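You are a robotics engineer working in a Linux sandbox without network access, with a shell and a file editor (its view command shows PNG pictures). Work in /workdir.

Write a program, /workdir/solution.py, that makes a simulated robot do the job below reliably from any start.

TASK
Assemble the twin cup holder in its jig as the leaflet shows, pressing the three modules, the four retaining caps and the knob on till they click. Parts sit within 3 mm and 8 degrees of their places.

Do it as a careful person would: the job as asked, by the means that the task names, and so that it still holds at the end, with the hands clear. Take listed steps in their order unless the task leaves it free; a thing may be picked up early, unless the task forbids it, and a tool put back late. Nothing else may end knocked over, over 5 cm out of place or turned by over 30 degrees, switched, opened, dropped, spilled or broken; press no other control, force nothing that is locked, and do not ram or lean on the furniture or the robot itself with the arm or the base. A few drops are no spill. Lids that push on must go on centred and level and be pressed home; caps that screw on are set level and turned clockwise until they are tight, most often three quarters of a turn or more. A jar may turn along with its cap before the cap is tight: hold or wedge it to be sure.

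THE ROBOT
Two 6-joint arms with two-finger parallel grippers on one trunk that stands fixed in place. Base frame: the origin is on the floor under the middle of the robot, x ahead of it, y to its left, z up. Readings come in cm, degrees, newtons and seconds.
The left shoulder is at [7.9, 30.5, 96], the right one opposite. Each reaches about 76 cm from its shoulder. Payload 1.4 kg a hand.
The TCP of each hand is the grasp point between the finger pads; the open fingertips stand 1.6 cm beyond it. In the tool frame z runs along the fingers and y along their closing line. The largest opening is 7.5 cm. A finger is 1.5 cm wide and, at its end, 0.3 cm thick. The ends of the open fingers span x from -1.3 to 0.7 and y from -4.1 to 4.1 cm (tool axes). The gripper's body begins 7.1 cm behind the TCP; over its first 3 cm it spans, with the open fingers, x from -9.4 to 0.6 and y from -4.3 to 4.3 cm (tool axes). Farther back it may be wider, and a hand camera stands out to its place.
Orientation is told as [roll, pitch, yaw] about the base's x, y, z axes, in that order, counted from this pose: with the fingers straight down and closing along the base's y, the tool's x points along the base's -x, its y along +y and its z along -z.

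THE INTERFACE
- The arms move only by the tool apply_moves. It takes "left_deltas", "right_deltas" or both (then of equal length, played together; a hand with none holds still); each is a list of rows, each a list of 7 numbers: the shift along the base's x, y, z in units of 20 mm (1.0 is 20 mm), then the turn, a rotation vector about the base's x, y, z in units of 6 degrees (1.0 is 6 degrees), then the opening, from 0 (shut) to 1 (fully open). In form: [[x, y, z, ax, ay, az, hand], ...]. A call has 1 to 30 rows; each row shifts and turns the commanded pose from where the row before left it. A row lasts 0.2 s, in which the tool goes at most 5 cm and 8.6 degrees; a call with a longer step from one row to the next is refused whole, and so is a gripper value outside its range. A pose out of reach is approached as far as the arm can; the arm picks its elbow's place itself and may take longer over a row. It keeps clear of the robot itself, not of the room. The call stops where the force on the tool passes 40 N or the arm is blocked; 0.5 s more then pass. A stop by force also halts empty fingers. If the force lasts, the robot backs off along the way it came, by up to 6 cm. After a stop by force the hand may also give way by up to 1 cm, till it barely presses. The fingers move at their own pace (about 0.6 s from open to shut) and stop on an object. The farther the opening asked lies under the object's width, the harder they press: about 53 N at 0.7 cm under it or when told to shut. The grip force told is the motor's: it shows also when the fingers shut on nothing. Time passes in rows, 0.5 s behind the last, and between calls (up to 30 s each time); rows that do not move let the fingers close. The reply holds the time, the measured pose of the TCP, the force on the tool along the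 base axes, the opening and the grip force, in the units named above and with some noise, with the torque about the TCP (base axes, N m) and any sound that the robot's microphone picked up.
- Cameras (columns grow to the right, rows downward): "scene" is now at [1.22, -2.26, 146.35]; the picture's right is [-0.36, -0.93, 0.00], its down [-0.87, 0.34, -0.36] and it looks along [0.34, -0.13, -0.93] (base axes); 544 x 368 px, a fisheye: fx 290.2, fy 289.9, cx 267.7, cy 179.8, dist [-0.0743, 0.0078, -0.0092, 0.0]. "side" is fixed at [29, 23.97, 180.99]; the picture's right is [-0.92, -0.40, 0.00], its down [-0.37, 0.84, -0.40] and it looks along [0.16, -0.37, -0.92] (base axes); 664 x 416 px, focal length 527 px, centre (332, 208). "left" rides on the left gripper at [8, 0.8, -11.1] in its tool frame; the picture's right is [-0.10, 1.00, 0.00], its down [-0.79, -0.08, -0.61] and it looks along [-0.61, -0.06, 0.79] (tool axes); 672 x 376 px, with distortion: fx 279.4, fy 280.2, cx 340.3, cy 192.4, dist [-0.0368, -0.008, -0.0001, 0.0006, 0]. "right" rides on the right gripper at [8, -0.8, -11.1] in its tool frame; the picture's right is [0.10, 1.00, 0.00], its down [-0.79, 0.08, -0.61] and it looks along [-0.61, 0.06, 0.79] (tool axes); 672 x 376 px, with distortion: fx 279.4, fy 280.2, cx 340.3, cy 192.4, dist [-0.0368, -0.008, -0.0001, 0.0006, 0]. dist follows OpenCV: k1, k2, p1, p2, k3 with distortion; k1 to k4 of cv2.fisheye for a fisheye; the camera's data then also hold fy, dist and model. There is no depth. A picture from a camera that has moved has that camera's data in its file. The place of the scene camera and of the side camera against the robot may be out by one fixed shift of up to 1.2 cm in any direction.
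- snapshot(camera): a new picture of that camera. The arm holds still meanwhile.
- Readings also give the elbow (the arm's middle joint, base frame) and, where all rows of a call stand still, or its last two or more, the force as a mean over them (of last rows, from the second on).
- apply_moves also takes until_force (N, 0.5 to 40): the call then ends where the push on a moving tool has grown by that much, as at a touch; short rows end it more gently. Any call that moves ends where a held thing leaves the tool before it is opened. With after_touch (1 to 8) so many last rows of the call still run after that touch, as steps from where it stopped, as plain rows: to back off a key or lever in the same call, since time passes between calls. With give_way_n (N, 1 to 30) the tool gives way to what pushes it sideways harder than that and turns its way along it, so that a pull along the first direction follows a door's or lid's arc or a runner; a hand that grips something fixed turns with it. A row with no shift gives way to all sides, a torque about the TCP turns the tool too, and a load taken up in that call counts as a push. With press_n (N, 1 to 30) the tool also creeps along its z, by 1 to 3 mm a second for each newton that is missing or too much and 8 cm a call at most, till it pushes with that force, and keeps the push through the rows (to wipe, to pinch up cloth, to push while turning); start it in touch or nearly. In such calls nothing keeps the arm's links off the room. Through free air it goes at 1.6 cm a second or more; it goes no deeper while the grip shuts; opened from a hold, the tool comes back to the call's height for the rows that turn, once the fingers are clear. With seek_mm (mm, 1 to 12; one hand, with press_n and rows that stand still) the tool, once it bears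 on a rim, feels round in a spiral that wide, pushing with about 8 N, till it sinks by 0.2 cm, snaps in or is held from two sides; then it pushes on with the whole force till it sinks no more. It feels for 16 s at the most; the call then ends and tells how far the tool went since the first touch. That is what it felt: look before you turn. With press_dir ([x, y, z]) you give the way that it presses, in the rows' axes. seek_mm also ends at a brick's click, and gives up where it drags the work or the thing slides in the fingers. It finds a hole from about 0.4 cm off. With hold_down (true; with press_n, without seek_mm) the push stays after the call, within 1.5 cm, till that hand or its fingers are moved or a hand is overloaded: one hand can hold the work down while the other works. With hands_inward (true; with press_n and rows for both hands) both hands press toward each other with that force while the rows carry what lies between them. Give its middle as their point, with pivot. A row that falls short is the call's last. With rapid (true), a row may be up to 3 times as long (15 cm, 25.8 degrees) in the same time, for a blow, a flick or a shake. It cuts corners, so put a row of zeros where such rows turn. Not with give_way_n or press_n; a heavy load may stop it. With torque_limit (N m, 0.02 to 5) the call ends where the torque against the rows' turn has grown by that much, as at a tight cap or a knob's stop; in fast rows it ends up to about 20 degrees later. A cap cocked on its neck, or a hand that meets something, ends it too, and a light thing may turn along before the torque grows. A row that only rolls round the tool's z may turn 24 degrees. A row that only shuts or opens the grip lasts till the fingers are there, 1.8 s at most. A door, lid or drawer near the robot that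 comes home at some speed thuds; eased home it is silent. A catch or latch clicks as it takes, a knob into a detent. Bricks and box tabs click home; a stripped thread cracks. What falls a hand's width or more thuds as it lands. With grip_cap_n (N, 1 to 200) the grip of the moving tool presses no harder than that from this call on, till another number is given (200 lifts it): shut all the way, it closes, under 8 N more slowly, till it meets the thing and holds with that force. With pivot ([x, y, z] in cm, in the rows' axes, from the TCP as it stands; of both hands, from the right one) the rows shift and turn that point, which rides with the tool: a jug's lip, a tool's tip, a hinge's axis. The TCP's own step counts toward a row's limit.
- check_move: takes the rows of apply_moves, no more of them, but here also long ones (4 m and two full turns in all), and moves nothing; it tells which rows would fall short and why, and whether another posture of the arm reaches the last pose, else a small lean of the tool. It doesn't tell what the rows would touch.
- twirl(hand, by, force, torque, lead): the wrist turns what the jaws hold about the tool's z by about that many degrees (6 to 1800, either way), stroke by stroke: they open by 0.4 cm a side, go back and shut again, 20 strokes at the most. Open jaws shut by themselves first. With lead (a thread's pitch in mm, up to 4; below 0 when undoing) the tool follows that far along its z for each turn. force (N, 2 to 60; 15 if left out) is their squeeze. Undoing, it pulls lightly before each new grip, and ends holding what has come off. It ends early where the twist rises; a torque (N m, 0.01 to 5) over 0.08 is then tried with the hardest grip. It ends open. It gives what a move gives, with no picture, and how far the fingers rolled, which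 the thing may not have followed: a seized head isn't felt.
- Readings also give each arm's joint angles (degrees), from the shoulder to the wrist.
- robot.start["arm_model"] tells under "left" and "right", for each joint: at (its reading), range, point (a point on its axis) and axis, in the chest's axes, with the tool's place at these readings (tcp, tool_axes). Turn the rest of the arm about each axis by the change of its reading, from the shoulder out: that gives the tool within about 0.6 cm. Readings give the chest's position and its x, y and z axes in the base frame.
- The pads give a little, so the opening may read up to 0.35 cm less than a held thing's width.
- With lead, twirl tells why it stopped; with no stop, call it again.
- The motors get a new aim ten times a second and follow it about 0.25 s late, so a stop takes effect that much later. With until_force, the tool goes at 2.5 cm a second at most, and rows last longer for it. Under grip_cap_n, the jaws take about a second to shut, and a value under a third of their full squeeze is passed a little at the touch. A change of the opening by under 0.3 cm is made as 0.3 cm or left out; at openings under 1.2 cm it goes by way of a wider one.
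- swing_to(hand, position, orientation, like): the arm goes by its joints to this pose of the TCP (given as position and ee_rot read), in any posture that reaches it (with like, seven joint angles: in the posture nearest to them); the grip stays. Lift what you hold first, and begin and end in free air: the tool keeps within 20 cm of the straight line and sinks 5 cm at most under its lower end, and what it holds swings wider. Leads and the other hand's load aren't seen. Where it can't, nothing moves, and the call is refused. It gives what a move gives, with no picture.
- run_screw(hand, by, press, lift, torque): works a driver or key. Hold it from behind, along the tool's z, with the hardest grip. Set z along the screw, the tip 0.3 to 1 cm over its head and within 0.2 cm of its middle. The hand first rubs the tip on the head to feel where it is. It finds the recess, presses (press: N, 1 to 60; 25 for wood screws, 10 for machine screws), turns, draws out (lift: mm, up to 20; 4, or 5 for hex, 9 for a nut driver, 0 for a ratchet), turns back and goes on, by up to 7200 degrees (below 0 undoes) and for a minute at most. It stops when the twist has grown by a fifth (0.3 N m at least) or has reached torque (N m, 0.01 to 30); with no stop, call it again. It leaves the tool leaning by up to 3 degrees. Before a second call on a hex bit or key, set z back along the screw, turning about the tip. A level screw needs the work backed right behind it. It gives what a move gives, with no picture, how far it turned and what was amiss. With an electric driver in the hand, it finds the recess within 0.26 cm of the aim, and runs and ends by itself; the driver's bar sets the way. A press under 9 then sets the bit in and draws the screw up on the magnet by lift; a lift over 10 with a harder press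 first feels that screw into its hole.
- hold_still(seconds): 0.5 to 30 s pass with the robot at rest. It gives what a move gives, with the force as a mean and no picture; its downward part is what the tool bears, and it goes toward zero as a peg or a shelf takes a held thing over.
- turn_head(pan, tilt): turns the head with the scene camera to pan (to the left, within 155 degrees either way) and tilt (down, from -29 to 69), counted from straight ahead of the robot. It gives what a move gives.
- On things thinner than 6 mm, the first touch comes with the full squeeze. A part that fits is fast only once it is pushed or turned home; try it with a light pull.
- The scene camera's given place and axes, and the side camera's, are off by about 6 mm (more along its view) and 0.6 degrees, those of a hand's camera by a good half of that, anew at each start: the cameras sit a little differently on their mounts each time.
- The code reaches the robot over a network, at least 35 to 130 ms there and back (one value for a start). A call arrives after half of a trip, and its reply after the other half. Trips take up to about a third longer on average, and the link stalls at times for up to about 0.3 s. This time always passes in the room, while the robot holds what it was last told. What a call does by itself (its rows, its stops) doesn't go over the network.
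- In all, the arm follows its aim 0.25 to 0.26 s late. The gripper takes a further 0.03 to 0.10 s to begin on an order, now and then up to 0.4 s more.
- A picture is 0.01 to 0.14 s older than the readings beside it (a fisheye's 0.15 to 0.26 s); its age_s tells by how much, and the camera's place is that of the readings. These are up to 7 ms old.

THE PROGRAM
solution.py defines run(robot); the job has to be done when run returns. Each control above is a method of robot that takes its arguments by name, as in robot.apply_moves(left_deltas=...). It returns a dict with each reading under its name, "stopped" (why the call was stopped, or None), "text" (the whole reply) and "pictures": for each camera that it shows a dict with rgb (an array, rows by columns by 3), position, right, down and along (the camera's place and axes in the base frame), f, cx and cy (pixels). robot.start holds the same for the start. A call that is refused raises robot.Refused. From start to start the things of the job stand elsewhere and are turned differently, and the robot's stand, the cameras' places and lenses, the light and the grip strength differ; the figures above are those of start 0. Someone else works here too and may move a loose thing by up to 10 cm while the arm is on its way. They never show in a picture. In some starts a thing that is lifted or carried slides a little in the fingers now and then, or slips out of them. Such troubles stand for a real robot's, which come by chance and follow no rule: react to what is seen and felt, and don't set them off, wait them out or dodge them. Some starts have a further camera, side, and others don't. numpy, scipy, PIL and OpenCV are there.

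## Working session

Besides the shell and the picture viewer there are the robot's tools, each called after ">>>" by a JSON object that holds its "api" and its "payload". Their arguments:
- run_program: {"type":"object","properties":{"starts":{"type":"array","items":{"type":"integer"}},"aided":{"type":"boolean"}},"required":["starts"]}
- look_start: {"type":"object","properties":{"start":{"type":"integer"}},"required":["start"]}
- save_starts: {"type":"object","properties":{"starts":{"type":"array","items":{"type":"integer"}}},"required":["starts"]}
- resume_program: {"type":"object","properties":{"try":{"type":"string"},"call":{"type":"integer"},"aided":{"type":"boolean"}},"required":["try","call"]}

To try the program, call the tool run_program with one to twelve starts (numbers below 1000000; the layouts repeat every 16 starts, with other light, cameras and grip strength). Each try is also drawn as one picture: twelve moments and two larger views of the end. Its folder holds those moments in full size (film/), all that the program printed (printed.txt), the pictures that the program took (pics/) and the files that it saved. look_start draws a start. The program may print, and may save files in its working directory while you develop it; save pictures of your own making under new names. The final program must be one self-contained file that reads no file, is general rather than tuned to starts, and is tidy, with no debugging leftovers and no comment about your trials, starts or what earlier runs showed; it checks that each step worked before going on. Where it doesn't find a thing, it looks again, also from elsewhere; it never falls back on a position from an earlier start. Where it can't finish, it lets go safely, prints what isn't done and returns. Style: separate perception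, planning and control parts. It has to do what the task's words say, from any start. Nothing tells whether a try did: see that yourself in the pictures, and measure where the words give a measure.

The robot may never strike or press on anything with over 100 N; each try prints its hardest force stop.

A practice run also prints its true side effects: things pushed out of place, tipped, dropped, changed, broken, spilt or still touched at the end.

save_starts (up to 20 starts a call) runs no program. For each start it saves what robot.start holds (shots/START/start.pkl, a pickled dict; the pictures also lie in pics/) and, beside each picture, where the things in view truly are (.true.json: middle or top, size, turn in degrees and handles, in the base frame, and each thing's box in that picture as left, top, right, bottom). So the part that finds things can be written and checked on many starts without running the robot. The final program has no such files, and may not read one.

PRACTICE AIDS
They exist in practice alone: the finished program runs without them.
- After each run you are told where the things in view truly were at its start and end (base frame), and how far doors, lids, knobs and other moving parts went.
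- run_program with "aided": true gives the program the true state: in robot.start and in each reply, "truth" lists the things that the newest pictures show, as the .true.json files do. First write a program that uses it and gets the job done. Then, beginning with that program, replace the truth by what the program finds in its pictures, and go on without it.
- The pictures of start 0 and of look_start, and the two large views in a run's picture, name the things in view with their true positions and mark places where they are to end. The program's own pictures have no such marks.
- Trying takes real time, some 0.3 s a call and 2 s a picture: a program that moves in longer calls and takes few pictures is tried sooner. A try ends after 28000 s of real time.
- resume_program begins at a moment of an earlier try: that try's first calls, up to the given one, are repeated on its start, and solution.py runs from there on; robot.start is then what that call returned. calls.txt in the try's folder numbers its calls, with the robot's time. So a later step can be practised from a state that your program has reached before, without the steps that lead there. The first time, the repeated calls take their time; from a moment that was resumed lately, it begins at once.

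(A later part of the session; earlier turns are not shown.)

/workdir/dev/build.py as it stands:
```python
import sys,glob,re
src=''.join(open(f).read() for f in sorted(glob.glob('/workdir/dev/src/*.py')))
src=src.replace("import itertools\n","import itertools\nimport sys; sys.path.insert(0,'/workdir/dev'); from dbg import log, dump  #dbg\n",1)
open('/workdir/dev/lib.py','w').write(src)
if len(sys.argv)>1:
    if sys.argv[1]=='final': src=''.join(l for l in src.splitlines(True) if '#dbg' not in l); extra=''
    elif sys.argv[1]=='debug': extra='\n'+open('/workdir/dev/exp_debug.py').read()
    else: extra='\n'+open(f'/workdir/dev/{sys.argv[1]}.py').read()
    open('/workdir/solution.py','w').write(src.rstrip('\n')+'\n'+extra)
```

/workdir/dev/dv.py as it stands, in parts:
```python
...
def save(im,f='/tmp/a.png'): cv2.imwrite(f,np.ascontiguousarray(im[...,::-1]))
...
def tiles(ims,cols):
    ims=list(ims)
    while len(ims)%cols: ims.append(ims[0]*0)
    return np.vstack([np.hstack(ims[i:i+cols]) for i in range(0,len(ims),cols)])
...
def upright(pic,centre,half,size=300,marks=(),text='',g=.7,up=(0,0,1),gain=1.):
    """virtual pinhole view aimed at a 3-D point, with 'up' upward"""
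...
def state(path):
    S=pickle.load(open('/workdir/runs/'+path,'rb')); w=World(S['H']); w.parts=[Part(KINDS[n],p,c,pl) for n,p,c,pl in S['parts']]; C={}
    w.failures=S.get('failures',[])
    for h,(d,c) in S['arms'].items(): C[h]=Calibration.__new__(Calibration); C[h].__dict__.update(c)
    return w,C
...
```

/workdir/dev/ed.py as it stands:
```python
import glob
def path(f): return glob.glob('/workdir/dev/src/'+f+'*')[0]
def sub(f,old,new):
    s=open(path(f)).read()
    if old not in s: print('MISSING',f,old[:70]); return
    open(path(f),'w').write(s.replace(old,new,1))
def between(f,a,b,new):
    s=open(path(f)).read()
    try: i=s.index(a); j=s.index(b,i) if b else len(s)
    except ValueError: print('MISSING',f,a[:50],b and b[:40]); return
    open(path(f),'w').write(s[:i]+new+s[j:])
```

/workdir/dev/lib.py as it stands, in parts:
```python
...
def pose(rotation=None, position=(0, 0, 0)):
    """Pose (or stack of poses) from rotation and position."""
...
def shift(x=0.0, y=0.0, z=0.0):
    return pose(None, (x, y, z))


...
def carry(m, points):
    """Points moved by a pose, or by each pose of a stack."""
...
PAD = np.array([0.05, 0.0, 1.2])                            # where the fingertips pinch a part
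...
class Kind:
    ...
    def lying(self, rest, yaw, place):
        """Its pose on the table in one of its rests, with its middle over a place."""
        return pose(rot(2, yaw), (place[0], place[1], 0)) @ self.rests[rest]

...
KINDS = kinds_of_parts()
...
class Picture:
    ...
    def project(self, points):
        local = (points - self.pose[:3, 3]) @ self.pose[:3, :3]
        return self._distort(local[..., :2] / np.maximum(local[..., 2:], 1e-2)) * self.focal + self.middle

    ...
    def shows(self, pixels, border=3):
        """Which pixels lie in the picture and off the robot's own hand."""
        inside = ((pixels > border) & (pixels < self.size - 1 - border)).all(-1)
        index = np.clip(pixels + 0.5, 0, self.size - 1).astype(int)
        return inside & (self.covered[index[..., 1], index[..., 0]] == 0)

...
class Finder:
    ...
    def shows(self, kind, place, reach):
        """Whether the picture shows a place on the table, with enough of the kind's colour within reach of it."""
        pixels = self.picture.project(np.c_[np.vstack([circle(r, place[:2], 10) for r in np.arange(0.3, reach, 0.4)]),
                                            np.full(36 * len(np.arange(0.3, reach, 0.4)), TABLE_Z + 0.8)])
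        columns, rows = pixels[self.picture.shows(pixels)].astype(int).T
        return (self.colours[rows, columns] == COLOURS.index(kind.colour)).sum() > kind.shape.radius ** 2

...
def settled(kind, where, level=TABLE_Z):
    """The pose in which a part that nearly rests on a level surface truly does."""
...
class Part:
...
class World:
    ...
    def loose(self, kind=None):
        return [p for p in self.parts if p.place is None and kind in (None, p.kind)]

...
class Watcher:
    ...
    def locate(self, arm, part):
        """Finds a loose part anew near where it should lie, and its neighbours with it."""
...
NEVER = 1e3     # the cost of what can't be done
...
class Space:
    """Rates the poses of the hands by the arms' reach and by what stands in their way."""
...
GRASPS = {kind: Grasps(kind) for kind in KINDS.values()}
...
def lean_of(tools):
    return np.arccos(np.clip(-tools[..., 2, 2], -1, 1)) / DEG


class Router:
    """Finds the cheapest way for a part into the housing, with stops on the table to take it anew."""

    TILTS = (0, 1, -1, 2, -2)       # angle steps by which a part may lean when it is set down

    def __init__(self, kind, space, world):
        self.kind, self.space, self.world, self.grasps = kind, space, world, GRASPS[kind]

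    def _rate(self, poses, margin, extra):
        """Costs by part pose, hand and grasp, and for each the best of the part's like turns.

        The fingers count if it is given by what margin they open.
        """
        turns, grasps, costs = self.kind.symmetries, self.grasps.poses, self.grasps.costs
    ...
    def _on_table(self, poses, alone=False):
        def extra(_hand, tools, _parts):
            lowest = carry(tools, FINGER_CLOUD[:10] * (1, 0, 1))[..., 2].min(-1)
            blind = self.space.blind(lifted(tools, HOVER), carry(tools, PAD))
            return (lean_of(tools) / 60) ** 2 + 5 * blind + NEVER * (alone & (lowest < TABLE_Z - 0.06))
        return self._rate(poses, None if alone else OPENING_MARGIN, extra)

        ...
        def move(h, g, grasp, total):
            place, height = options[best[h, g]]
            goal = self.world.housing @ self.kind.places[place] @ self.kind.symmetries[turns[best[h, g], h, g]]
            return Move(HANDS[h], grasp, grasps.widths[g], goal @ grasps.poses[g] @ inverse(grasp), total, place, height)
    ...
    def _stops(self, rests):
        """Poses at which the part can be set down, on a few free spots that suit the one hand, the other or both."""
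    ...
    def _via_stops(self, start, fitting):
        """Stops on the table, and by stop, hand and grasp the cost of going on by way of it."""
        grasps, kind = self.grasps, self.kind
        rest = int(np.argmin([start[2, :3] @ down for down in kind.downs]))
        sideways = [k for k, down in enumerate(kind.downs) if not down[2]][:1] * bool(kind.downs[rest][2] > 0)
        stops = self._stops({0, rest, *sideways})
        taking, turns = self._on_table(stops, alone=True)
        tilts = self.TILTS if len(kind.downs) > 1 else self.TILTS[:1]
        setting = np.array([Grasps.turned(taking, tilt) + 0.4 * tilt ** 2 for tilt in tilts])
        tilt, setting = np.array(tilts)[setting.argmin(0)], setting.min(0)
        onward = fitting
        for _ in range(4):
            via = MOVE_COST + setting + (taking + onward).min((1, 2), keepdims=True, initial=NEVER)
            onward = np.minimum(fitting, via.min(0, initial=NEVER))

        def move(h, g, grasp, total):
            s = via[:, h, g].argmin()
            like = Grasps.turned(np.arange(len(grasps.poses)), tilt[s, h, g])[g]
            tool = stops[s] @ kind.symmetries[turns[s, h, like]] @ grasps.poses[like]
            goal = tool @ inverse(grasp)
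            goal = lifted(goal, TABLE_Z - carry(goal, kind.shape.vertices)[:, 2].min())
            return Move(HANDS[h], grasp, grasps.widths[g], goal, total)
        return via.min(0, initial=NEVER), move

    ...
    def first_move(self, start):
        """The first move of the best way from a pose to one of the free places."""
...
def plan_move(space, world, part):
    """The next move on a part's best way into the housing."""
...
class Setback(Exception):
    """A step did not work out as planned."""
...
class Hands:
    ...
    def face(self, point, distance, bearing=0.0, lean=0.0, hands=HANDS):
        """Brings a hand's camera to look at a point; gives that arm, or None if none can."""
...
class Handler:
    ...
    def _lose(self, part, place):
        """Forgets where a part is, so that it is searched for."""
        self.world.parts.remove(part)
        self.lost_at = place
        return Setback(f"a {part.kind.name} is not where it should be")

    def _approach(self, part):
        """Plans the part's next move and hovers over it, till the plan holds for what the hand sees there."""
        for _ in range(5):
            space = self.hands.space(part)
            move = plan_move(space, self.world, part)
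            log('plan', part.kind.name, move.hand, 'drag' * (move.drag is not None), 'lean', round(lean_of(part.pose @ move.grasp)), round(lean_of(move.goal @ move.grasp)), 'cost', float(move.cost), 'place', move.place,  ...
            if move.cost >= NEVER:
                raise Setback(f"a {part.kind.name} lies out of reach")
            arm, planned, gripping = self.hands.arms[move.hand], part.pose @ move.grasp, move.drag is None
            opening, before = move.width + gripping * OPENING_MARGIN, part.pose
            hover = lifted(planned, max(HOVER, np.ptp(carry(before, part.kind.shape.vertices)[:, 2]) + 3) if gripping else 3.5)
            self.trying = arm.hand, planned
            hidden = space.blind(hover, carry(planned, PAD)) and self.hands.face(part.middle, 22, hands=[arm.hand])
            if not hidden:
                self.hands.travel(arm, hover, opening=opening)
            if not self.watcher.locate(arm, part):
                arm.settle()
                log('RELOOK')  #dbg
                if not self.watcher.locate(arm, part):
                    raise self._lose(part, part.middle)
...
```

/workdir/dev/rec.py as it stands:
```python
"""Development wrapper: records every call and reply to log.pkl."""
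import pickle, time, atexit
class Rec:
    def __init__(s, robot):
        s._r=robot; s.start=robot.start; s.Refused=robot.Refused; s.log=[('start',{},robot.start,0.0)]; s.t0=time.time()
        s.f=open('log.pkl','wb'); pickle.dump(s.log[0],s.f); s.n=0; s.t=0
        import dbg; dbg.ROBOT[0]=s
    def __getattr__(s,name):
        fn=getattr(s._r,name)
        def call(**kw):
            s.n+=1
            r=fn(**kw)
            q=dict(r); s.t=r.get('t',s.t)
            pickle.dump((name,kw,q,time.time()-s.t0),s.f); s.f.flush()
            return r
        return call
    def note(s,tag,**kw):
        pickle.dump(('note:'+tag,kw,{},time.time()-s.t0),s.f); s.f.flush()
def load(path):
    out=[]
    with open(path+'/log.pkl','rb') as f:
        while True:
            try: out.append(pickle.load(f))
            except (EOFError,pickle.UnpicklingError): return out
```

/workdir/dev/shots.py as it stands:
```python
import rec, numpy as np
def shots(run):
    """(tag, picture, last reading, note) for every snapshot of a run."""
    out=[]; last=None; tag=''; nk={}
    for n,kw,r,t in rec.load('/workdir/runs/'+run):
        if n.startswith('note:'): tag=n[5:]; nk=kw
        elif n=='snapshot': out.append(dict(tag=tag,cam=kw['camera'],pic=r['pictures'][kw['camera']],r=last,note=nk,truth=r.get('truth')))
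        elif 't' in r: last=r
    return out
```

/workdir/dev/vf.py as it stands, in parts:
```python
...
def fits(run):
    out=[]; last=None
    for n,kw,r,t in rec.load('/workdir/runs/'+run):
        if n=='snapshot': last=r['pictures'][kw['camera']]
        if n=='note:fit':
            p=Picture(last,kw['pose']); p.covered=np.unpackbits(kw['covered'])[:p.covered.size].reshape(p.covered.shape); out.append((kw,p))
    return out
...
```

```bash
cd /workdir/dev; python - <<'EOF'
from dv import *
w,C=state('022_start47/state_826.pkl')
K=KINDS['cap']; sp=Space(w,C,None); R=Router(K,sp,w); G=GRASPS[K]
n=72
def show(tag,c):
    c=c.reshape(-1,n)
    for i,row in enumerate(c):
        ok=np.flatnonzero(row<NEVER)
        print(tag,'grip',i//2,'side',i%2,(ok*5).tolist())
print('costs ok',(G.costs<NEVER).reshape(-1,n).sum(1))
for rest in (0,1,2):
    st=R._stops({rest}); t=R._on_table(st,alone=True)[0]; print(rest,len(st)); show('stop',t.min((0,1)))
show('start',R._on_table(K.lying(1,0.,(45,-30))[None])[0].min((0,1)))
p=K.lying(2,30.,(45,-30)); m=R.first_move(p); print(m.cost,lean_of(p@m.grasp),lean_of(m.goal@m.grasp),carry(m.grasp,PAD),m.goal[2,2],m.place)
EOF
```

```text
costs ok [72 72 72 72 72 72]
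0 9
stop grip 0 side 0 [0, 5, 10, 15, 20, 25, 310, 315, 320, 325, 330, 335, 340, 345, 350, 355]
stop grip 0 side 1 [0, 5, 10, 15, 20, 25, 310, 315, 320, 325, 330, 335, 340, 345, 350, 355]
stop grip 1 side 0 [0, 5, 10, 15, 20, 25, 310, 315, 320, 325, 330, 335, 340, 345, 350, 355]
stop grip 1 side 1 [0, 5, 10, 15, 20, 25, 310, 315, 320, 325, 330, 335, 340, 345, 350, 355]
stop grip 2 side 0 [0, 5, 355]
stop grip 2 side 1 [0, 5, 355]
1 9
stop grip 0 side 0 [170, 175, 180, 185, 190]
stop grip 0 side 1 [170, 175, 180, 185, 190]
stop grip 1 side 0 []
stop grip 1 side 1 []
stop grip 2 side 0 [130, 135, 140, 145, 150, 155, 160, 165, 170, 175, 180, 185, 190, 195, 200, 205]
stop grip 2 side 1 [130, 135, 140, 145, 150, 155, 160, 165, 170, 175, 180, 185, 190, 195, 200, 205]
2 216
stop grip 0 side 0 [40, 45, 50, 55, 60, 65, 70, 75, 80, 85, 90, 95, 100, 105, 110, 115, 220, 225, 230, 235, 240, 245, 250, 255, 260, 265, 270, 275, 280, 285, 290, 295]
stop grip 0 side 1 [40, 45, 50, 55, 60, 65, 70, 75, 80, 85, 90, 95, 100, 105, 110, 115, 220, 225, 230, 235, 240, 245, 250, 255, 260, 265, 270, 275, 280, 285, 290, 295]
stop grip 1 side 0 [40, 45, 50, 55, 60, 65, 70, 75, 80, 85, 90, 95, 100, 105, 110, 115, 220, 225, 230, 235, 240, 245, 250, 255, 260, 265, 270, 275, 280, 285, 290, 295]
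stop grip 1 side 1 [40, 45, 50, 55, 60, 65, 70, 75, 80, 85, 90, 95, 100, 105, 110, 115, 220, 225, 230, 235, 240, 245, 250, 255, 260, 265, 270, 275, 280, 285, 290, 295]
stop grip 2 side 0 [40, 45, 50, 55, 60, 65, 70, 75, 80, 85, 90, 95, 100, 105, 110, 115, 220, 225, 230, 235, 240, 245, 250, 255, 260, 265, 270, 275, 280, 285, 290, 295]
stop grip 2 side 1 [40, 45, 50, 55, 60, 65, 70, 75, 80, 85, 90, 95, 100, 105, 110, 115, 220, 225, 230, 235, 240, 245, 250, 255, 260, 265, 270, 275, 280, 285, 290, 295]
start grip 0 side 0 [155, 160, 165, 170, 175, 180, 185, 190, 195, 200, 205]
start grip 0 side 1 [155, 160, 165, 170, 175, 180, 185, 190, 195, 200, 205]
start grip 1 side 0 [180]
start grip 1 side 1 [180]
start grip 2 side 0 [130, 135, 140, 145, 150, 155, 160, 165, 170, 175, 180, 185, 190, 195, 200, 205]
start grip 2 side 1 [130, 135, 140, 145, 150, 155, 160, 165, 170, 175, 180, 185, 190, 195, 200, 205]
24.9385 25.000000000000004 28.90455563305446 [0.   0.   0.75] 2.6054965564412034e-16 None
```

```bash
cd /workdir/dev; python - <<'EOF'
from ed import *
sub('62','''    TILTS = (0, 1, -1, 2, -2)       # angle steps by which a part may lean when it is set down

''','')
sub('62','''        tilts = self.TILTS if len(kind.downs) > 1 else self.TILTS[:1]
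''','''        most = 0 if kind.flat else 3 if kind.stud else 2        # angle steps by which it may lean as it is set down
        tilts = range(-most, most + 1)
''')
EOF
python build.py; python - <<'EOF'
from dv import *
w,C=state('022_start47/state_826.pkl')
for name in ('cap','knob'):
    K=KINDS[name]
    for spot in ((45,-30),(55,10),(62,-40),(38,0)):
        p=Part(K,K.lying(1,0.,spot)); w.parts.append(p)
        t=time.time(); out=[]
        for n in range(6):
            m=plan_move(Space(w,C,p),w,p)
            out.append(f"{m.hand[0]} c{m.cost:.0f} lean {lean_of(p.pose@m.grasp):.0f}->{lean_of(m.goal@m.grasp):.0f} z{carry(m.grasp,PAD)[2]:.2f} up{m.goal[2,2]:.2f} {'drag' if m.drag is not None else m.place}")
            if m.cost>=NEVER or m.place is not None: break
            p.pose=settled(K,m.goal) if m.drag is None else shift(*m.drag)@p.pose
        print(name,spot,out,round(time.time()-t,1)); w.parts.remove(p)
EOF
```

```text
cap (45, -30) ['r c28 lean 25->50 z0.75 up-0.26 None', 'l c17 lean 25->50 z0.75 up0.97 None', 'r c7 lean 30->30 z0.75 up1.00 0'] 2.3
cap (55, 10) ['l c27 lean 25->50 z0.75 up-0.26 None', 'l c17 lean 25->50 z0.75 up0.97 None', 'r c7 lean 30->30 z0.75 up1.00 0'] 2.3
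cap (62, -40) ['r c33 lean 50->25 z0.40 up-0.26 None', 'r c17 lean 50->25 z0.75 up0.97 None', 'r c8 lean 30->30 z0.75 up1.00 0'] 2.2
cap (38, 0) ['l c27 lean 25->50 z0.75 up-0.26 None', 'l c17 lean 25->50 z0.75 up0.97 None', 'r c7 lean 30->30 z0.75 up1.00 0'] 1.5
knob (45, -30) ['r c23 lean 50->25 z0.85 up-0.26 None', 'r c13 lean 50->30 z1.20 up0.98 None', 'r c3 lean 15->15 z0.85 up1.00 0'] 2.3
knob (55, 10) ['l c23 lean 50->25 z0.85 up-0.26 None', 'l c14 lean 50->30 z1.20 up0.98 None', 'r c4 lean 15->15 z0.85 up1.00 0'] 2.4
knob (62, -40) ['r c24 lean 50->25 z0.85 up-0.26 None', 'r c13 lean 50->30 z1.20 up0.98 None', 'r c3 lean 15->15 z0.85 up1.00 0'] 2.3
knob (38, 0) ['l c23 lean 50->25 z0.85 up-0.26 None', 'l c14 lean 50->30 z1.20 up0.98 None', 'r c4 lean 15->15 z0.85 up1.00 0'] 2.4
```

```bash
cd /workdir/dev; cat src/47_finding.py src/58_survey.py
```

```text
# ======================================================================================
# Perception: finding the parts
# ======================================================================================

# For each colour its span of hues, its least saturation and its least chroma.
HUES = {"orange": (5, 36, 0.33, 20), "yellow": (40, 68, 0.33, 16), "green": (100, 170, 0.22, 8),
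        "blue": (190, 240, 0.33, 22)}
COLOURS = ["plain", "dark", *HUES]


def colour_map(picture):
    """Each pixel's index in COLOURS and its brightness, both judged against the light table."""
    tone = cv2.GaussianBlur(picture.tone, (0, 0), 0.7)
    few = tone[::4, ::4].reshape(-1, 3)
    grey = few.mean(1)
    white = np.median(few[(np.ptp(few, axis=1) < 0.35 * grey) & (grey >= np.median(grey))], 0)
    hue, saturation, value = cv2.split(cv2.cvtColor(tone * (white.mean() / white), cv2.COLOR_RGB2HSV))
    around = cv2.morphologyEx(cv2.resize(value, None, fx=0.25, fy=0.25, interpolation=cv2.INTER_AREA),
                              cv2.MORPH_CLOSE, np.ones((25, 25), np.uint8))
    brightness = value / np.maximum(cv2.resize(around, value.shape[::-1]), 0.8 * white.mean())
    colours = (brightness < 0.52).astype(np.uint8)
    for name, (low, high, vivid, chroma) in HUES.items():
        colours[(saturation > vivid) & (saturation * value > chroma) & (hue > low) & (hue < high)] = COLOURS.index(name)
    return colours, brightness


@dataclass(eq=False)
class Sighting:
    kind: Kind
    fit: Fit
    score: float
    distance: float
    margin: float = 1.0     # by how much it beats the best unlike pose

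    @property
    def middle(self):
        return carry(self.fit.pose, self.kind.shape.centre)

    @property
    def sound(self):
        return self.fit.support > 0.55 and self.score > 0.25

    def depth_doubt(self, eye):
        """The likely error of its place, as a vector along the line of sight: its size tells little of its distance."""
        return unit(self.middle - eye) * self.distance ** 2 / (650 * self.kind.shape.radius)

    def on_table(self, eye):
        """Its pose at rest on the table, brought there along the line of sight as far as that is in doubt."""
        doubt, drop = self.depth_doubt(eye), settled(self.kind, self.fit.pose)[2, 3] - self.fit.pose[2, 3]
        return settled(self.kind, shift(*doubt * doubt[2] * drop / (doubt[2] ** 2 + 0.05 ** 2)) @ self.fit.pose)


class Finder:
    """Finds parts in one picture. Hiders are (shape, pose) pairs that may stand in the way."""

    def __init__(self, picture, hiders=()):
        self.picture, self.hiders = picture, list(hiders)
        self.colours, self.brightness = colour_map(picture)
        self.edges = edge_field(picture.tone.mean(2), picture.covered == 0, 0.015, True)

    @property
    def eye(self):
        return self.picture.pose[:3, 3]

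    def _skin_in_view(self, shape, poses):
        """For a stack of poses: the pixels of the skin points, the area each shows, and the colour there."""
        points = carry(poses, shape.skin)
        toward = self.eye - points
        depth = -toward @ self.picture.pose[:3, 2]
        facing = np.maximum((shape.skin_normals @ np.swapaxes(poses[..., :3, :3], -1, -2) * toward).sum(-1), 0)
        area = facing * (shape.prisms[0].spacing * self.picture.focal[0]) ** 2 / np.maximum(depth, 1) ** 3
        pixels = self.picture.project(points)
        index = np.clip(pixels + 0.5, 0, self.picture.size - 1).astype(int)
        return pixels, area * self.picture.shows(pixels, 1), self.colours[index[..., 1], index[..., 0]]

    @staticmethod
    def _agreement(shape, area, seen):
        """The share of the main colour's area that shows it, and a bonus or malus for the other colours."""
        main = shape.prisms[0].colour
        shares = []
        for colour in dict.fromkeys(p.colour for p in shape.prisms):
            own = area * (shape.colours == colour)
            right = seen == COLOURS.index(colour) if colour in (main, "blue", "dark") else seen != COLOURS.index(main)
            if colour == main == "plain":
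                right = seen <= 1
            shares.append(((own * right).sum(-1) / np.maximum(own.sum(-1), 1e-6), own.sum(-1) / (area.sum(-1) + 1e-6)))
        return shares[0][0], sum((share - 0.7) * np.minimum(12 * part, 0.5) for share, part in shares[1:])

    def _in_the_way(self, shape, where):
        return [(other, there) for other, there in self.hiders
                if segment_gap(there[:3, 3], self.eye, where[:3, 3]) < other.radius + shape.radius + 1]

    def _bare_skin(self, shape, where):
        """As _skin_in_view for one pose, but without what the body itself or others hide."""
        pixels, area, seen = self._skin_in_view(shape, where)
        for other, there in [(shape, where), *self._in_the_way(shape, where)]:
            facing, into = np.flatnonzero(area > 0), inverse(there)
            area[facing[other.hides(carry(into @ where, shape.skin[facing]), carry(into, self.eye))]] = 0
        return pixels, area, seen

    def sees(self, kind, where):
        """Whether most of a part at that pose would be in view."""
        shape = kind.shape
        if not self.picture.shows(self.picture.project(carry(where, shape.centre)), 0) and not kind.flat:
            return False
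        in_view = edges_in_view(self.picture, shape, where, self._in_the_way(shape, where))
        return len(in_view) > 0.6 * len(shape.seen_edges(carry(inverse(where), self.eye)))

    def judge(self, kind, start, prior, reach=0.3, expected=None):
        """Fits the part from a pose that is off by about reach, and scores it by its edges and colours (0 to 1)."""
        shape = kind.shape
        distance = norm(carry(start, shape.centre) - self.eye)
        first = np.clip(reach * self.picture.focal[0] / distance, 3, 12)
        reaches = (*np.rint(np.geomspace(first, 2, 3 + int(first > 5) + int(first > 8))), 2)
        fit = fit_edges(self.picture, shape, start, prior, self._in_the_way(shape, start), reaches, expected)
        share, bonus = self._agreement(shape, *self._bare_skin(shape, fit.pose)[1:])
        in_view = min(1.0, fit.count / (0.6 * len(shape.seen_edges(carry(inverse(fit.pose), self.eye))) + 1))
        if kind.stud:
            share *= 0.6 + 0.4 * self.end_agrees(kind, fit.pose)
        return Sighting(kind, fit, (fit.support * share + 0.5 * bonus) * in_view, distance)

    def mark(self, kind, where):
        """How many pixels speak for a two-faced part lying that way round, less those against.

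        That is told by the bezel's window, by a shaft that stands out, or by a patch that is bluer than the body.
        """
        picture, shape = self.picture, kind.shape
        x, y, z = np.abs(shape.points.T)
        telling = (x < 1.5) & (y < 5.4) & (z > 0.7) if kind.flat else z > shape.prisms[0].high + 0.1
        if telling.any():
            index = edges_in_view(picture, shape, where, self._in_the_way(shape, where))
            index = index[telling[index]]
            if not len(index):
                return 0.0
            pixels, normals = picture.normals(*shape.edges_at(where, index))
            offsets, strength = picture.find_edges(pixels, normals, 2)
            return 2 * (((np.abs(offsets) < 1.2) & (strength > EDGE_FLOOR)) - 0.5).sum()
        pixels, area, _ = self._bare_skin(shape, where)
        tone = picture.sample(picture.tone, pixels) + 10
        blueness = (tone[:, 2] - tone[:, 0]) / tone.sum(1)
        body, patch = area * (shape.colours == kind.colour), area * (shape.colours != kind.colour)
        excess = patch @ blueness / (patch.sum() + 1e-6) - body @ blueness / (body.sum() + 1e-6)
        return patch.sum() * np.clip(excess / 0.015 - 1, -0.4, 1.5)

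    def end_agrees(self, kind, where):
        """How well the end of a small round part that faces the camera looks as it should: blank, or with a hole."""
        picture, radius = self.picture, kind.shape.vertices[:, 0].max()
        toward = unit(self.eye - where[:3, 3])
        facing = where[:3, 2] @ toward
        if abs(facing) < 0.3:
            return 0.5
        middle = carry(where, (0, 0, kind.height * (facing > 0)))
        across = unit(np.cross(where[:3, 2], toward))
        pixels, normals = picture.normals(middle + np.outer(np.linspace(-0.4, 0.4, 5) * radius, across), across)
        reach = 0.6 * radius * abs(facing) * picture.focal[0] / norm(self.eye - middle)
        blank = (picture.find_edges(pixels, normals, max(round(reach - 0.5), 1))[1] < 2 * EDGE_FLOOR).mean()
        return blank if facing > 0 else 1 - blank

    def _edge_match(self, pixels, normals, edges):
        """How well a field of edges bears out an outline, at each of a stack of places in the picture."""
        columns, rows = np.clip(pixels + 0.5, 0, self.picture.size - 1).astype(int).T
        angles = 2 * np.arctan2(normals[:, 1], normals[:, 0])
        return (np.cos(angles) @ edges[0][rows, columns] + np.sin(angles) @ edges[1][rows, columns]) / len(normals)

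    def aligned(self, kind, where, reach):
        """How well a part's edges meet those in the picture when it is shifted within reach, and its best pose."""
        picture, shape = self.picture, kind.shape
        index, middle = shape.seen_edges(carry(inverse(where), self.eye)), carry(where, shape.centre)
        pixels, normals = picture.normals(*shape.edges_at(where, index))
        offsets = np.stack(np.meshgrid(*[np.arange(-reach, reach + 0.01, 0.1)] * 2, [0.0]), -1).reshape(-1, 3)
        moved = pixels + (picture.project(middle + offsets) - picture.project(middle))[:, None]
        scores = self._edge_match(moved, normals, self.edges)
        return scores.max(), shift(*offsets[scores.argmax()]) @ where

    def scattered(self, shape, where, frame, doubt, prior):
        """The best fit among many poses that stray from one by about doubt (shifts and turns, in a frame)."""
        picture, hiders, random = self.picture, self._in_the_way(shape, where), np.random.default_rng(0)
        index = edges_in_view(picture, shape, where, hiders)
        if len(index) < 8:
            return Fit(where)
        points, tangents = shape.edges_at(where, index[::len(index) // 160 + 1])
        normals, edges = picture.normals(points, tangents)[1], [cv2.GaussianBlur(e, (0, 0), 1.5) for e in self.edges]

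        def moves(strays):
            return frame @ pose(turn(strays[:, 3:] * doubt[3:]), strays[:, :3] * doubt[:3]) @ inverse(frame)

        def ranked(strays):
            return strays[np.argsort(-self._edge_match(picture.project(carry(moves(strays), points)), normals, edges))]

        crowd, chosen = random.normal(size=(4000, 6)), []
        crowd[::4, 3:5] *= (3, 2)
        for shrink in (0.3, 0.15, 0.07):
            best = ranked(crowd)[:100]
            crowd = np.vstack([best, np.repeat(best, 20, 0) + random.normal(0, shrink, (2000, 6))])
        for stray in ranked(crowd):
            if len(chosen) < 6 and all(norm(stray - other) > 0.6 for other in chosen):
                chosen.append(stray)
        return max((fit_edges(picture, shape, move @ where, prior, hiders, (3, 2, 2, 2))
                    for move in moves(np.array(chosen))), key=lambda fit: fit.merit(len(index)))

    def nearby(self, kind, where):
        """The best sighting of a part that lies about so, on no known surface."""
        shape, prior = kind.shape, spread((0.6, 0.6, 0.2), 5)
        doubt = np.r_[0.6, 0.6, 0.2, np.full(3, 10 / np.sqrt(shape.radius))]
        starts = where, self.scattered(shape, where, shift(*carry(where, shape.centre)), doubt, prior).pose
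        return max((self.judge(kind, start, prior, 0.2) for start in starts), key=lambda s: s.score)

    def on_table(self, kind, starts, doubt=0.25, reach=0.4):
        """The best fit among poses on the table, with its margin over those that lie another way."""
        prior = spread((1, 1, doubt), (0.7, 0.7, 12))
        found = [self.judge(kind, start, prior, reach) for start in starts]
        found.sort(key=lambda s: -s.score)
        best = found[0]
        if kind.two_faced:
            both = [best, self.judge(kind, other_way(kind, best.fit.pose), prior, 0.1)]
            lead = self.mark(kind, both[0].fit.pose) - self.mark(kind, both[1].fit.pose)
            both[int(lead < 0)].score, both[int(lead < 0)].margin = max(s.score for s in both), abs(lead) / 50
            return both[int(lead < 0)]
        unlike = [s for s in found if turn_between(kind, s.fit.pose, best.fit.pose) > 25]
        best.margin = best.score - unlike[0].score if unlike else 1.0
        return best

    def _poses_for_blob(self, kind, pixels, rests, most=6):
        """The poses on the table at which the part best covers a blob of its colour."""
        shape, centre, poses = kind.shape, pixels.mean(0), []
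        main = shape.colours == kind.colour
        for rest in rests:
            height = carry(kind.rests[rest], shape.centre)[2]
            place = self.picture.at_height(centre, height)
            stack = kind.lying(rest, kind.yaws(rest, 15.0), place)
            shown, area, _ = self._skin_in_view(shape, stack)
            middles = (shown * (area * main)[..., None]).sum(1) / ((area * main).sum(1, keepdims=True) + 1e-6)
            stack[:, :3, 3] += place - self.picture.at_height(middles, height)
            poses.append(stack)
        poses = np.concatenate(poses)
        _, area, seen = self._skin_in_view(shape, poses)
        share, bonus = self._agreement(shape, area, seen)
        size = (area * main).sum(1)
        scores = share * size / np.maximum(size + len(pixels) - share * size, size) + 0.5 * bonus
        ranked = poses[np.argsort(-scores)[:(scores > 0.35).sum()]]
        if kind.colour == "dark":       # its shadow is a part of the blob
            ranked = [where for _, where in sorted((self.aligned(kind, p, 1.2) for p in ranked), key=lambda o: -o[0])]
        chosen = []
        for where in ranked:
            if len(chosen) < most and all(turn_between(kind, where, other) > 25 for other in chosen):
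                chosen.append(where)
        return chosen

    def _by_colour(self, kind, low, high, rests):
        mask = self.colours == COLOURS.index(kind.colour)
        if kind.colour == "dark":
            mask = (self.brightness < 0.38) | (self.colours == COLOURS.index("blue"))
            mask &= ~self.picture.shadow_of(self.hiders)
        mask &= self.picture.covered == 0
        _, labels, stats, centres = cv2.connectedComponentsWithStats(
            cv2.morphologyEx(mask.astype(np.uint8), cv2.MORPH_OPEN, np.ones((2, 2), np.uint8), anchor=(0, 0)))
        places = self.picture.at_height(centres, TABLE_Z + 1.2)
        depth = (places - self.eye) @ self.picture.pose[:3, 2]
        usual = len(kind.shape.skin) / 4 * (kind.shape.prisms[0].spacing * self.picture.focal[0]) ** 2
        sizes = stats[:, cv2.CC_STAT_AREA] / (usual * norm(places - self.eye, axis=1) / depth ** 3)
        for k in np.flatnonzero((places[:, :2] > low).all(1) & (places[:, :2] < high).all(1)
                                & (sizes > 0.25) & (sizes < 3.5)):
            pixels = np.argwhere(labels == k)[:, ::-1].astype(float)
            pieces = [pixels]
            if sizes[k] > 1.2 and len(kind.places) > 1:
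                along = (pixels - pixels.mean(0)) @ np.linalg.svd(pixels - pixels.mean(0), False)[2][0]
                pieces += [pixels[along < 0], pixels[along >= 0]]
            yield from filter(None, (self._poses_for_blob(kind, piece, rests) for piece in pieces))

    def _by_outline(self, kind, low, high, rests):
        shape = kind.shape
        top = shape.prisms[0].high
        rim = np.abs(shape.points[:, 2] - top) < 1e-3
        margin = shape.radius + 0.5
        cell = shape.radius ** 0.45 * np.clip(norm(np.r_[(low + high) / 2, TABLE_Z] - self.eye) / 300, 0.06, 0.12)
        faint = {"full": 0.006, "sharp": True} if kind.colour == "plain" else {}
        view = PlanView(self.picture, low - margin, high + margin, TABLE_Z + top, cell, **faint)
        yaws = np.arange(0, 180, 15 if shape.radius < 6 else 5) if kind.folds else [0]
        scores = np.array([view.match(shape.points[rim] @ rot(2, yaw).T, shape.tangents[rim] @ rot(2, yaw).T)
                           for yaw in yaws])
        inside = ((view.points[..., :2] > low) & (view.points[..., :2] < high)).all(-1)
        floor, apart = (0.3, 0.6) if shape.radius < 2 else (0.2, 3)
        for cell in view.peaks(scores.max(0) * inside, floor, apart, 2 * len(kind.places) + 3):
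            # The rim that matched may be the upper or the lower one.
            yaw, level = yaws[scores[:, cell[0], cell[1]].argmax()], TABLE_Z + shape.prisms[0].bevel
            places = [view.points[cell], self.picture.at_height(view.pixels[cell], level)]
            yield [kind.lying(0, yaw, place) for place in places] + [
                kind.lying(rest, turned, np.mean(places, 0)) for rest in rests[1:] for turned in kind.yaws(rest, 30)]

    def shows(self, kind, place, reach):
        """Whether the picture shows a place on the table, with enough of the kind's colour within reach of it."""
        pixels = self.picture.project(np.c_[np.vstack([circle(r, place[:2], 10) for r in np.arange(0.3, reach, 0.4)]),
                                            np.full(36 * len(np.arange(0.3, reach, 0.4)), TABLE_Z + 0.8)])
        columns, rows = pixels[self.picture.shows(pixels)].astype(int).T
        return (self.colours[rows, columns] == COLOURS.index(kind.colour)).sum() > kind.shape.radius ** 2

    def find(self, kind, place, reach, tumbled=False):
        """Sightings of a kind on the table, within reach of a place; tumbled ones may lie any way."""
        low, high = place[:2] - reach, place[:2] + reach
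        rests = range(len(kind.rests) if tumbled else 1 + kind.module)
        if kind.colour == "plain" or kind.flat:
            candidates = self._by_outline(kind, low, high, rests) if self.shows(kind, place, 1.2 * reach + 2) else []
        else:
            candidates = self._by_colour(kind, low, high, rests)
        found = []
        for sighting in sorted((self.on_table(kind, starts) for starts in candidates), key=lambda s: -s.score):
            if sighting.score > 0.3 and all(norm(sighting.middle - s.middle) > 1.3 for s in found):
                found.append(sighting)
        return found

    def find_aloft(self, kind, places, shelves):
        """Sightings of a kind about some places, or on level shelves, each given by its middle and its reach."""
        starts = [lifted(place, height) for place in places for height in np.linspace(0, kind.entry, 3)]
        for middle, reach in shelves:
            height, lowered = middle[2] - TABLE_Z, copy(self)
            lowered.picture, lowered.hiders = copy(self.picture), [(s, lifted(w, -height)) for s, w in self.hiders]
            lowered.picture.pose = lifted(self.picture.pose, -height)
            starts += [lifted(s.fit.pose, height) for s in lowered.find(kind, middle, reach, tumbled=True)]
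        return [s for s in (self.nearby(kind, start) for start in starts) if s.score > 0.3]


def segment_gap(point, start, end):
    along = np.clip((point - start) @ (end - start) / ((end - start) @ (end - start)), 0, 1)
    return norm(start + along * (end - start) - point)


def settled(kind, where, level=TABLE_Z):
    """The pose in which a part that nearly rests on a level surface truly does."""
    if kind.folds or abs(where[2, 2]) > 0.7:
        down = where[:3, np.abs(where[2, :3]).argmax()]
    else:
        down = unit(np.cross(where[:3, 2], np.cross(where[:3, 2], Z_AXIS)))
    swing = np.cross(down * -np.sign(down[2]), -Z_AXIS)
    axes = turn(unit(swing) * np.arcsin(norm(swing)) / DEG) @ where[:3, :3]
    upright = pose(axes, carry(where, kind.shape.centre) - axes @ kind.shape.centre)
    return lifted(upright, level - carry(upright, kind.shape.vertices)[:, 2].min())


def other_way(kind, where):
    """The pose in which the body of a two-faced part fills the same space the other way round."""
    if kind.flat:
        return where @ pose(rot(2, 180))
    axis = int(abs(where[2, 1]) > abs(where[2, 0]))
    return where @ shift(z=kind.shape.prisms[0].high) @ pose(rot(axis, 180))


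def turn_between(kind, a, b):
    """The angle between two poses of a part, its symmetry allowed for."""
    traces = np.einsum("sij,ij->s", a[:3, :3] @ kind.symmetries[:, :3, :3], b[:3, :3])
    return np.arccos(np.clip((traces.max() - 1) / 2, -1, 1)) / DEG


# ======================================================================================
# Perception: the survey of the bench
# ======================================================================================

def overlap(kind, where, part):
    """Whether a part of that kind, at that pose, would lie within a known part or be that part itself."""
    if kind is part.kind and norm(carry(where, kind.shape.centre) - part.middle) < 2.0:
        return True
    points = carry(inverse(part.pose) @ where, kind.shape.skin - 0.1 * kind.shape.skin_normals)
    return (part.kind.shape.distance(points) < 0.15).mean() > 0.2


class Survey:
    """Finds loose parts on the table in several pictures, each taken of one spot of the bench."""

    REACH = 11.5

    def __init__(self, world):
        self.world, self.views = world, []

    def add(self, picture, spot):
        self.views.append((Finder(picture, self.world.fixed()), spot))

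    def _sightings(self, kind, tumbled):
        return [s for finder, spot in self.views for s in finder.find(kind, spot, self.REACH, tumbled)
                if self.world.room(s.middle) > -0.3]

    @staticmethod
    def _at_rest(sighting):
        return settled(sighting.kind, sighting.fit.pose)

    def _merit(self, sighting):
        """How well the best placed pictures bear out a sighting."""
        kind, scores = sighting.kind, [sighting.score]
        near = sorted((finder for finder, _ in self.views), key=lambda finder: norm(finder.eye - sighting.middle))
        for finder in near:
            if len(scores) < 4 and finder.sees(kind, sighting.fit.pose):
                scores.append(finder.judge(kind, sighting.fit.pose, spread((1, 1, 0.2), (0.5, 0.5, 5)), 0.8).score)
        return np.mean(sorted(scores)[-3:]) * (0.85 + 0.05 * min(len(scores), 3))

    def candidates(self, kind, tumbled=False):
        """The separate sightings of a kind that other pictures bear out, the best first."""
        sightings = sorted(self._sightings(kind, tumbled),
                           key=lambda s: s.distance / 150 - s.score - 0.2 * min(s.margin, 0.3))
        separate = []
        for sighting in sightings:
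            if all(norm(sighting.middle - s.middle) > 1.0 + 0.5 * kind.shape.radius for s in separate):
                separate.append(sighting)
        for sighting in separate:
            sighting.score = self._merit(sighting)
        return sorted(separate, key=lambda s: -s.score)

    def complete(self, kind, tumbled=False, floor=0.4):
        """Adds the missing parts of a kind to the world, as far as the pictures show them."""
        world = self.world
        if world.missing(kind):
            for sighting in self.candidates(kind, tumbled):
                log('  cand', kind.name, sighting.score, sighting.margin, carry(inverse(world.housing), sighting.middle), any(overlap(kind, sighting.fit.pose, part) for part in world.parts))  #dbg
                if world.missing(kind) and sighting.score > floor and not any(
                        overlap(kind, sighting.fit.pose, part) for part in world.parts):
                    world.parts.append(Part(kind, self._at_rest(sighting), min(sighting.margin, 0.3)))
        return not world.missing(kind)


class HousingSurvey(Survey):
    """Finds loose parts that have come to lie on or in the housing."""

    def _sightings(self, kind, tumbled):
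        world = self.world
        places = [world.housing @ kind.places[place] for place in world.free_places(kind)]
        return [s for finder, _ in self.views for s in finder.find_aloft(kind, places, world.shelves())
                if world.bears(kind, s.fit.pose)]

    @staticmethod
    def _at_rest(sighting):
        return sighting.fit.pose
```

```bash
cd /workdir/dev; awk '$1>=1250 && $1<=1322' ../runs/022_start47/out.txt | grep -v -e trim -e anchor | cut -c1-150 | head -60; cat vf.py | head -30
```

```text
1250   placed #278 .10 .16 62 [-.00 .01 .51 -.21 .09 .00]
1253   placed #280 .13 .13 63 [-.01 .01 .34 .05 -.16 .00]
1257   placed #282 .10 .16 63 [-.01 -.01 .64 .08 -.06 -.00]
1257 SETBACK Setback('a cap is not where it should be')
1261   cand cap .79 .48 [19.06 -1.99 -5.44] True
1261   cand cap .68 .18 [10.72 9.59 -5.52] False
1261   cand cap .44 .01 [12.03 6.93 -5.42] False
1261   cand cap .27 .09 [4.24 13.40 -5.26] False
1261 plan cap right  lean 165 15 cost 1001.24 place 1 .00 pad [.00 .00 .75]
1261 SETBACK Setback('a cap lies out of reach')
1261 plan cap right  lean 165 15 cost 1001.24 place 1 .00 pad [.00 .00 .75]
1261 SETBACK Setback('a cap lies out of reach')
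1261 plan cap right  lean 15 15 cost 1.89 place 1 .00 pad [.00 .00 .75]
1273   locate cap #284  .92 1.00 .30 [-.11 -.24 -.21 -.21 .01 .00]
1277  at [.10 -.01 .17 .04 .05 -.34]
1278  grip 1.49 1.60
1280   held #285 .84 25 [.02 .02 .02 .01 -.01 .00]
1287   held #287 .81 27 [-.00 .01 .00 -.01 -.02 -.00]
1289   held #289 1.00 25 [-.00 .00 .00 -.00 -.00 -.00]
1295   held #291 .92 25 [-.01 -.00 -.01 -.00 -.00 -.00]
1295   resting -.02 -.96
1299   held #293 1.00 25 [.00 -.00 .00 -.00 -.00 -.00]
1307  hover [.01 .05 .45]
1310  touch [-.01 -.13 -.17]
1314  stir [-.05 -.08 -.60]
1315  sunk [.04 -.05 -.86]
1316   held #295 1.00 25 [-.01 .00 -.01 -.00 -.00 -.00]
1316  seen [-.03 .01 -.76]
1316 ATTEMPT cap 0 level True
1317   TEXT heard snap
1317  press 10 1.67 [.1, -.8, 12.1] 1 [.00 4.60 1.69 1.12 -4.39 -.18]
1322 DONE cap
1322 STATE 826 cpu 82.33 MB 330
1322 plan cap right  lean 150 30 cost 1007.15 place 0 .00 pad [.00 .00 .75]
1322 SETBACK Setback('a cap lies out of reach')
1322 plan cap right  lean 150 30 cost 1007.15 place 0 .00 pad [.00 .00 .75]
1322 SETBACK Setback('a cap lies out of reach')
1322 plan cap right  lean 150 30 cost 1007.15 place 0 .00 pad [.00 .00 .75]
1322 SETBACK Setback('a cap lies out of reach')
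1322 plan cap right  lean 150 30 cost 1007.15 place 0 .00 pad [.00 .00 .75]
1322 SETBACK Setback('a cap lies out of reach')
1322 plan cap right  lean 150 30 cost 1007.15 place 0 .00 pad [.00 .00 .75]
1322 SETBACK Setback('a cap lies out of reach')
1322 plan cap right  lean 150 30 cost 1007.15 place 0 .00 pad [.00 .00 .75]
1322 SETBACK Setback('a cap lies out of reach')
1322 plan cap right  lean 150 30 cost 1007.15 place 0 .00 pad [.00 .00 .75]
1322 SETBACK Setback('a cap lies out of reach')
1322 plan cap right  lean 150 30 cost 1007.15 place 0 .00 pad [.00 .00 .75]
1322 SETBACK Setback('a cap lies out of reach')
1322 plan cap right  lean 150 30 cost 1007.15 place 0 .00 pad [.00 .00 .75]
1322 SETBACK Setback('a cap lies out of reach')
1322 plan cap right  lean 150 30 cost 1007.15 place 0 .00 pad [.00 .00 .75]
1322 SETBACK Setback('a cap lies out of reach')
1322 plan cap right  lean 150 30 cost 1007.15 place 0 .00 pad [.00 .00 .75]
1322 SETBACK Setback('a cap lies out of reach')
1322 plan cap right  lean 150 30 cost 1007.15 place 0 .00 pad [.00 .00 .75]
1322 SETBACK Setback('a cap lies out of reach')
1322 plan cap right  lean 150 30 cost 1007.15 place 0 .00 pad [.00 .00 .75]
1322 SETBACK Setback('a cap lies out of reach')
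1322 plan cap right  lean 150 30 cost 1007.15 place 0 .00 pad [.00 .00 .75]
"""python vf.py RUN idx,idx,... [half] [nomarks]: crops of the fits noted in a run"""
from dv import *
def fits(run):
    out=[]; last=None
    for n,kw,r,t in rec.load('/workdir/runs/'+run):
        if n=='snapshot': last=r['pictures'][kw['camera']]
        if n=='note:fit':
            p=Picture(last,kw['pose']); p.covered=np.unpackbits(kw['covered'])[:p.covered.size].reshape(p.covered.shape); out.append((kw,p))
    return out
def shape(n): return HOUSING if n=='H' else KINDS[n].shape
def view(kw,p,half=None,size=330,mk=True,text=''):
    B=[(shape(n),w) for n,w in kw['bodies']]; s,w=B[0]
    M=[marks(p,a,b,c,[x for x in B if x[0] is not a]) for (a,b),c in zip(B,[(255,0,255),(0,255,0),(0,255,255)]*3)] if mk else []
    return upright(p,carry(w,s.centre),half or s.radius*1.3+1,size,M,text+kw['what'],up=(0,0,1) if abs(unit(w[:3,3]-p.pose[:3,3])[2])<.97 else -p.pose[:3,1])
if __name__=='__main__':
    ims=[]
    for spec in sys.argv[1].split('+'):
        run,idx=spec.split(':'); F=fits(run)
        for i in (range(len(F)) if idx=='all' else map(int,idx.split(','))): ims.append(view(*F[i],float(sys.argv[2]) if len(sys.argv)>2 and float(sys.argv[2]) else None,int(sys.argv[4]) if len(sys.argv)>4 else 330,len(sys.argv)<4 or sys.argv[3]=='1',f'{i} '))
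    save(tiles(ims,min(len(ims),4 if len(ims)<13 else 6)))
```

```bash
cd /workdir/dev; python - <<'EOF'
from dv import *
import vf
w,C=state('022_start47/state_826.pkl')
cap=[p for p in w.loose() if p.kind.name=='cap'][0]
F=vf.fits('022_start47'); ims=[]
for i,(kw,p) in list(enumerate(F))[276:]:
    if kw['what']=='anchor' and p.shows(p.project(cap.middle),10): ims.append(upright(p,cap.middle,2.5,260,text=str(i)))
print(len(ims)); save(tiles(ims[:8],4))
EOF
```

```text
9
```

View /tmp/a.png

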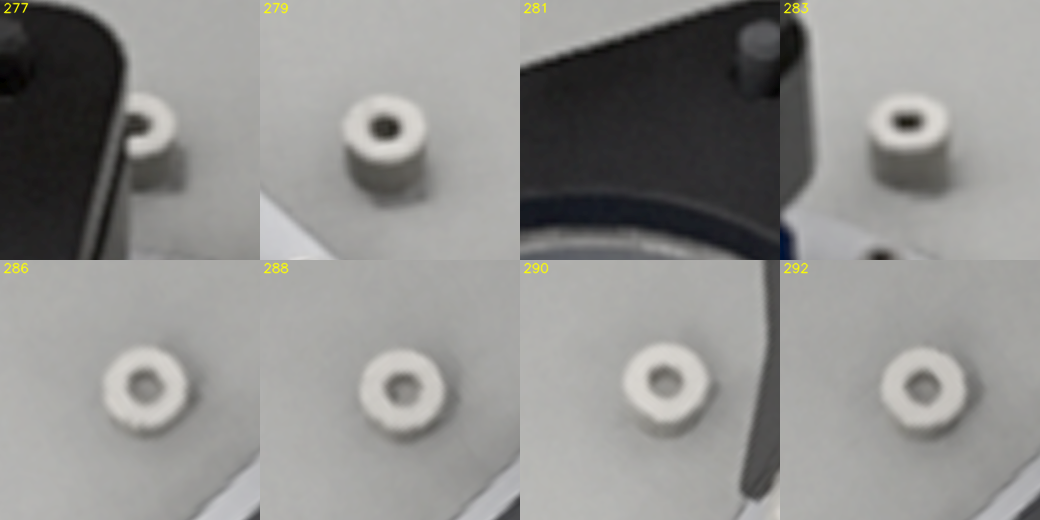

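```bash
cd /workdir/dev; python - <<'EOF'
from ed import *
sub('85','''            if move.cost >= NEVER:
                raise Setback(f"a {part.kind.name} lies out of reach")
''','''            if move.cost >= NEVER:
                arm = self.hands.face(part.middle, 20, (0, 60, -60)[part.setbacks % 3])
                if arm and not self.watcher.locate(arm, part):
                    raise self._lose(part, part.middle)
                raise Setback(f"a {part.kind.name} lies out of reach")
''')
EOF
python build.py debug; echo '{"all":null,"resume":"/workdir/runs/022_start47/state_826.pkl"}' > cfg.json; sed -n 824,828p ../runs/022_start47/calls.txt | cut -c1-150; ls ../runs | tail -3
```

```text
824 1319.3 s apply_moves
825 1320.6 s apply_moves
826 1322.4 s apply_moves
022_start45
022_start46
022_start47
```

>>> {"api": "resume_program", "payload": {"try": "022_start47", "call": 826, "aided": true}}

```text
start 47: the program ran to its end; ended at 2432 s after 373 calls; force stops 0; side effects: none; picture: runs/023_start47/film.png
truly, at the start (base frame, cm): blue well mat middle [47.5, 28.9, 74.4], turned -89.0 degrees; white light ring middle [64.0, 6.8, 74.4], turned -94.0 degrees; blue well mat middle [49.0, 12.1, 74.4], turned -89.0 degrees; white light ring middle [57.8, -32.5, 74.4], turned -91.0 degrees; orange grip finger middle [46.8, 3.7, 75.4], turned -155.0 degrees; orange grip finger middle [53.0, 21.8, 75.4], turned -39.0 degrees; orange grip finger middle [56.5, 7.9, 75.4], turned -159.0 degrees; orange grip finger middle [61.2, 19.2, 75.4], turned -78.0 degrees; orange grip finger middle [35.5, -3.7, 75.4], turned 72.0 degrees; orange grip finger middle [41.5, 8.7, 75.4], turned -126.0 degrees; black trim bezel middle [67.2, -11.2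, 74.4], turned -88.0 degrees; black charger module middle [38.3, -27.8, 75.0], turned -147.0 degrees; yellow lamp module middle [76.8, -41.1, 74.7], turned -80.0 degrees; green dimmer module middle [67.2, -36.5, 74.9], turned -16.0 degrees; silver dimmer knob middle [53.9, -40.4, 74.7], turned -88.0 degrees; white retaining cap middle [48.4, -31.6, 74.6], turned 93.0 degrees
truly, at the end (base frame, cm): blue well mat middle [50.7, -18.2, 75.3], turned 91.0 degrees; white light ring middle [50.5, -6.9, 80.4], turned 179.0 degrees; blue well mat middle [50.5, -6.8, 75.3], turned 91.0 degrees; white light ring middle [50.6, -18.2, 80.4], turned -75.0 degrees; orange grip finger middle [46.2, -6.9, 79.3], turned -180.0 degrees; orange grip finger middle [54.8, -6.8, 79.3], turned 0.0 degrees; orange grip finger middle [50.5, -2.6, 79.3], turned 90.0 degrees; orange grip finger middle [54.8, -18.2, 79.3], turned -1.0 degrees; orange grip finger middle [50.6, -22.4, 79.3], turned -90.0 degrees; orange grip finger middle [46.3, -18.2, 79.3], turned -180.0 degrees; black trim bezel middle [50.6, -12.5, 81.2], turned -90.0 degrees; black charger module middle [46.5, -12.5, 79.9], turned 90.0 degrees; yellow lamp module middle [50.5, -12.5, 79.3], turned 90.0 degrees; green dimmer module middle [54.5, -12.5, 80.2], turned -180.0 degrees; silver dimmer knob middle [53.9, -40.4, 74.7], turned -88.0 degrees; white retaining cap middle [55.0, -22.5, 82.3], turned 77.0 degrees
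le "solution.py", line 3032, in fit_one
    raise Impasse(f"a {kind.name} does not get into the housing ({trouble})")
<run_path>.Impasse: a cap does not get into the housing (a cap lies out of reach)
```

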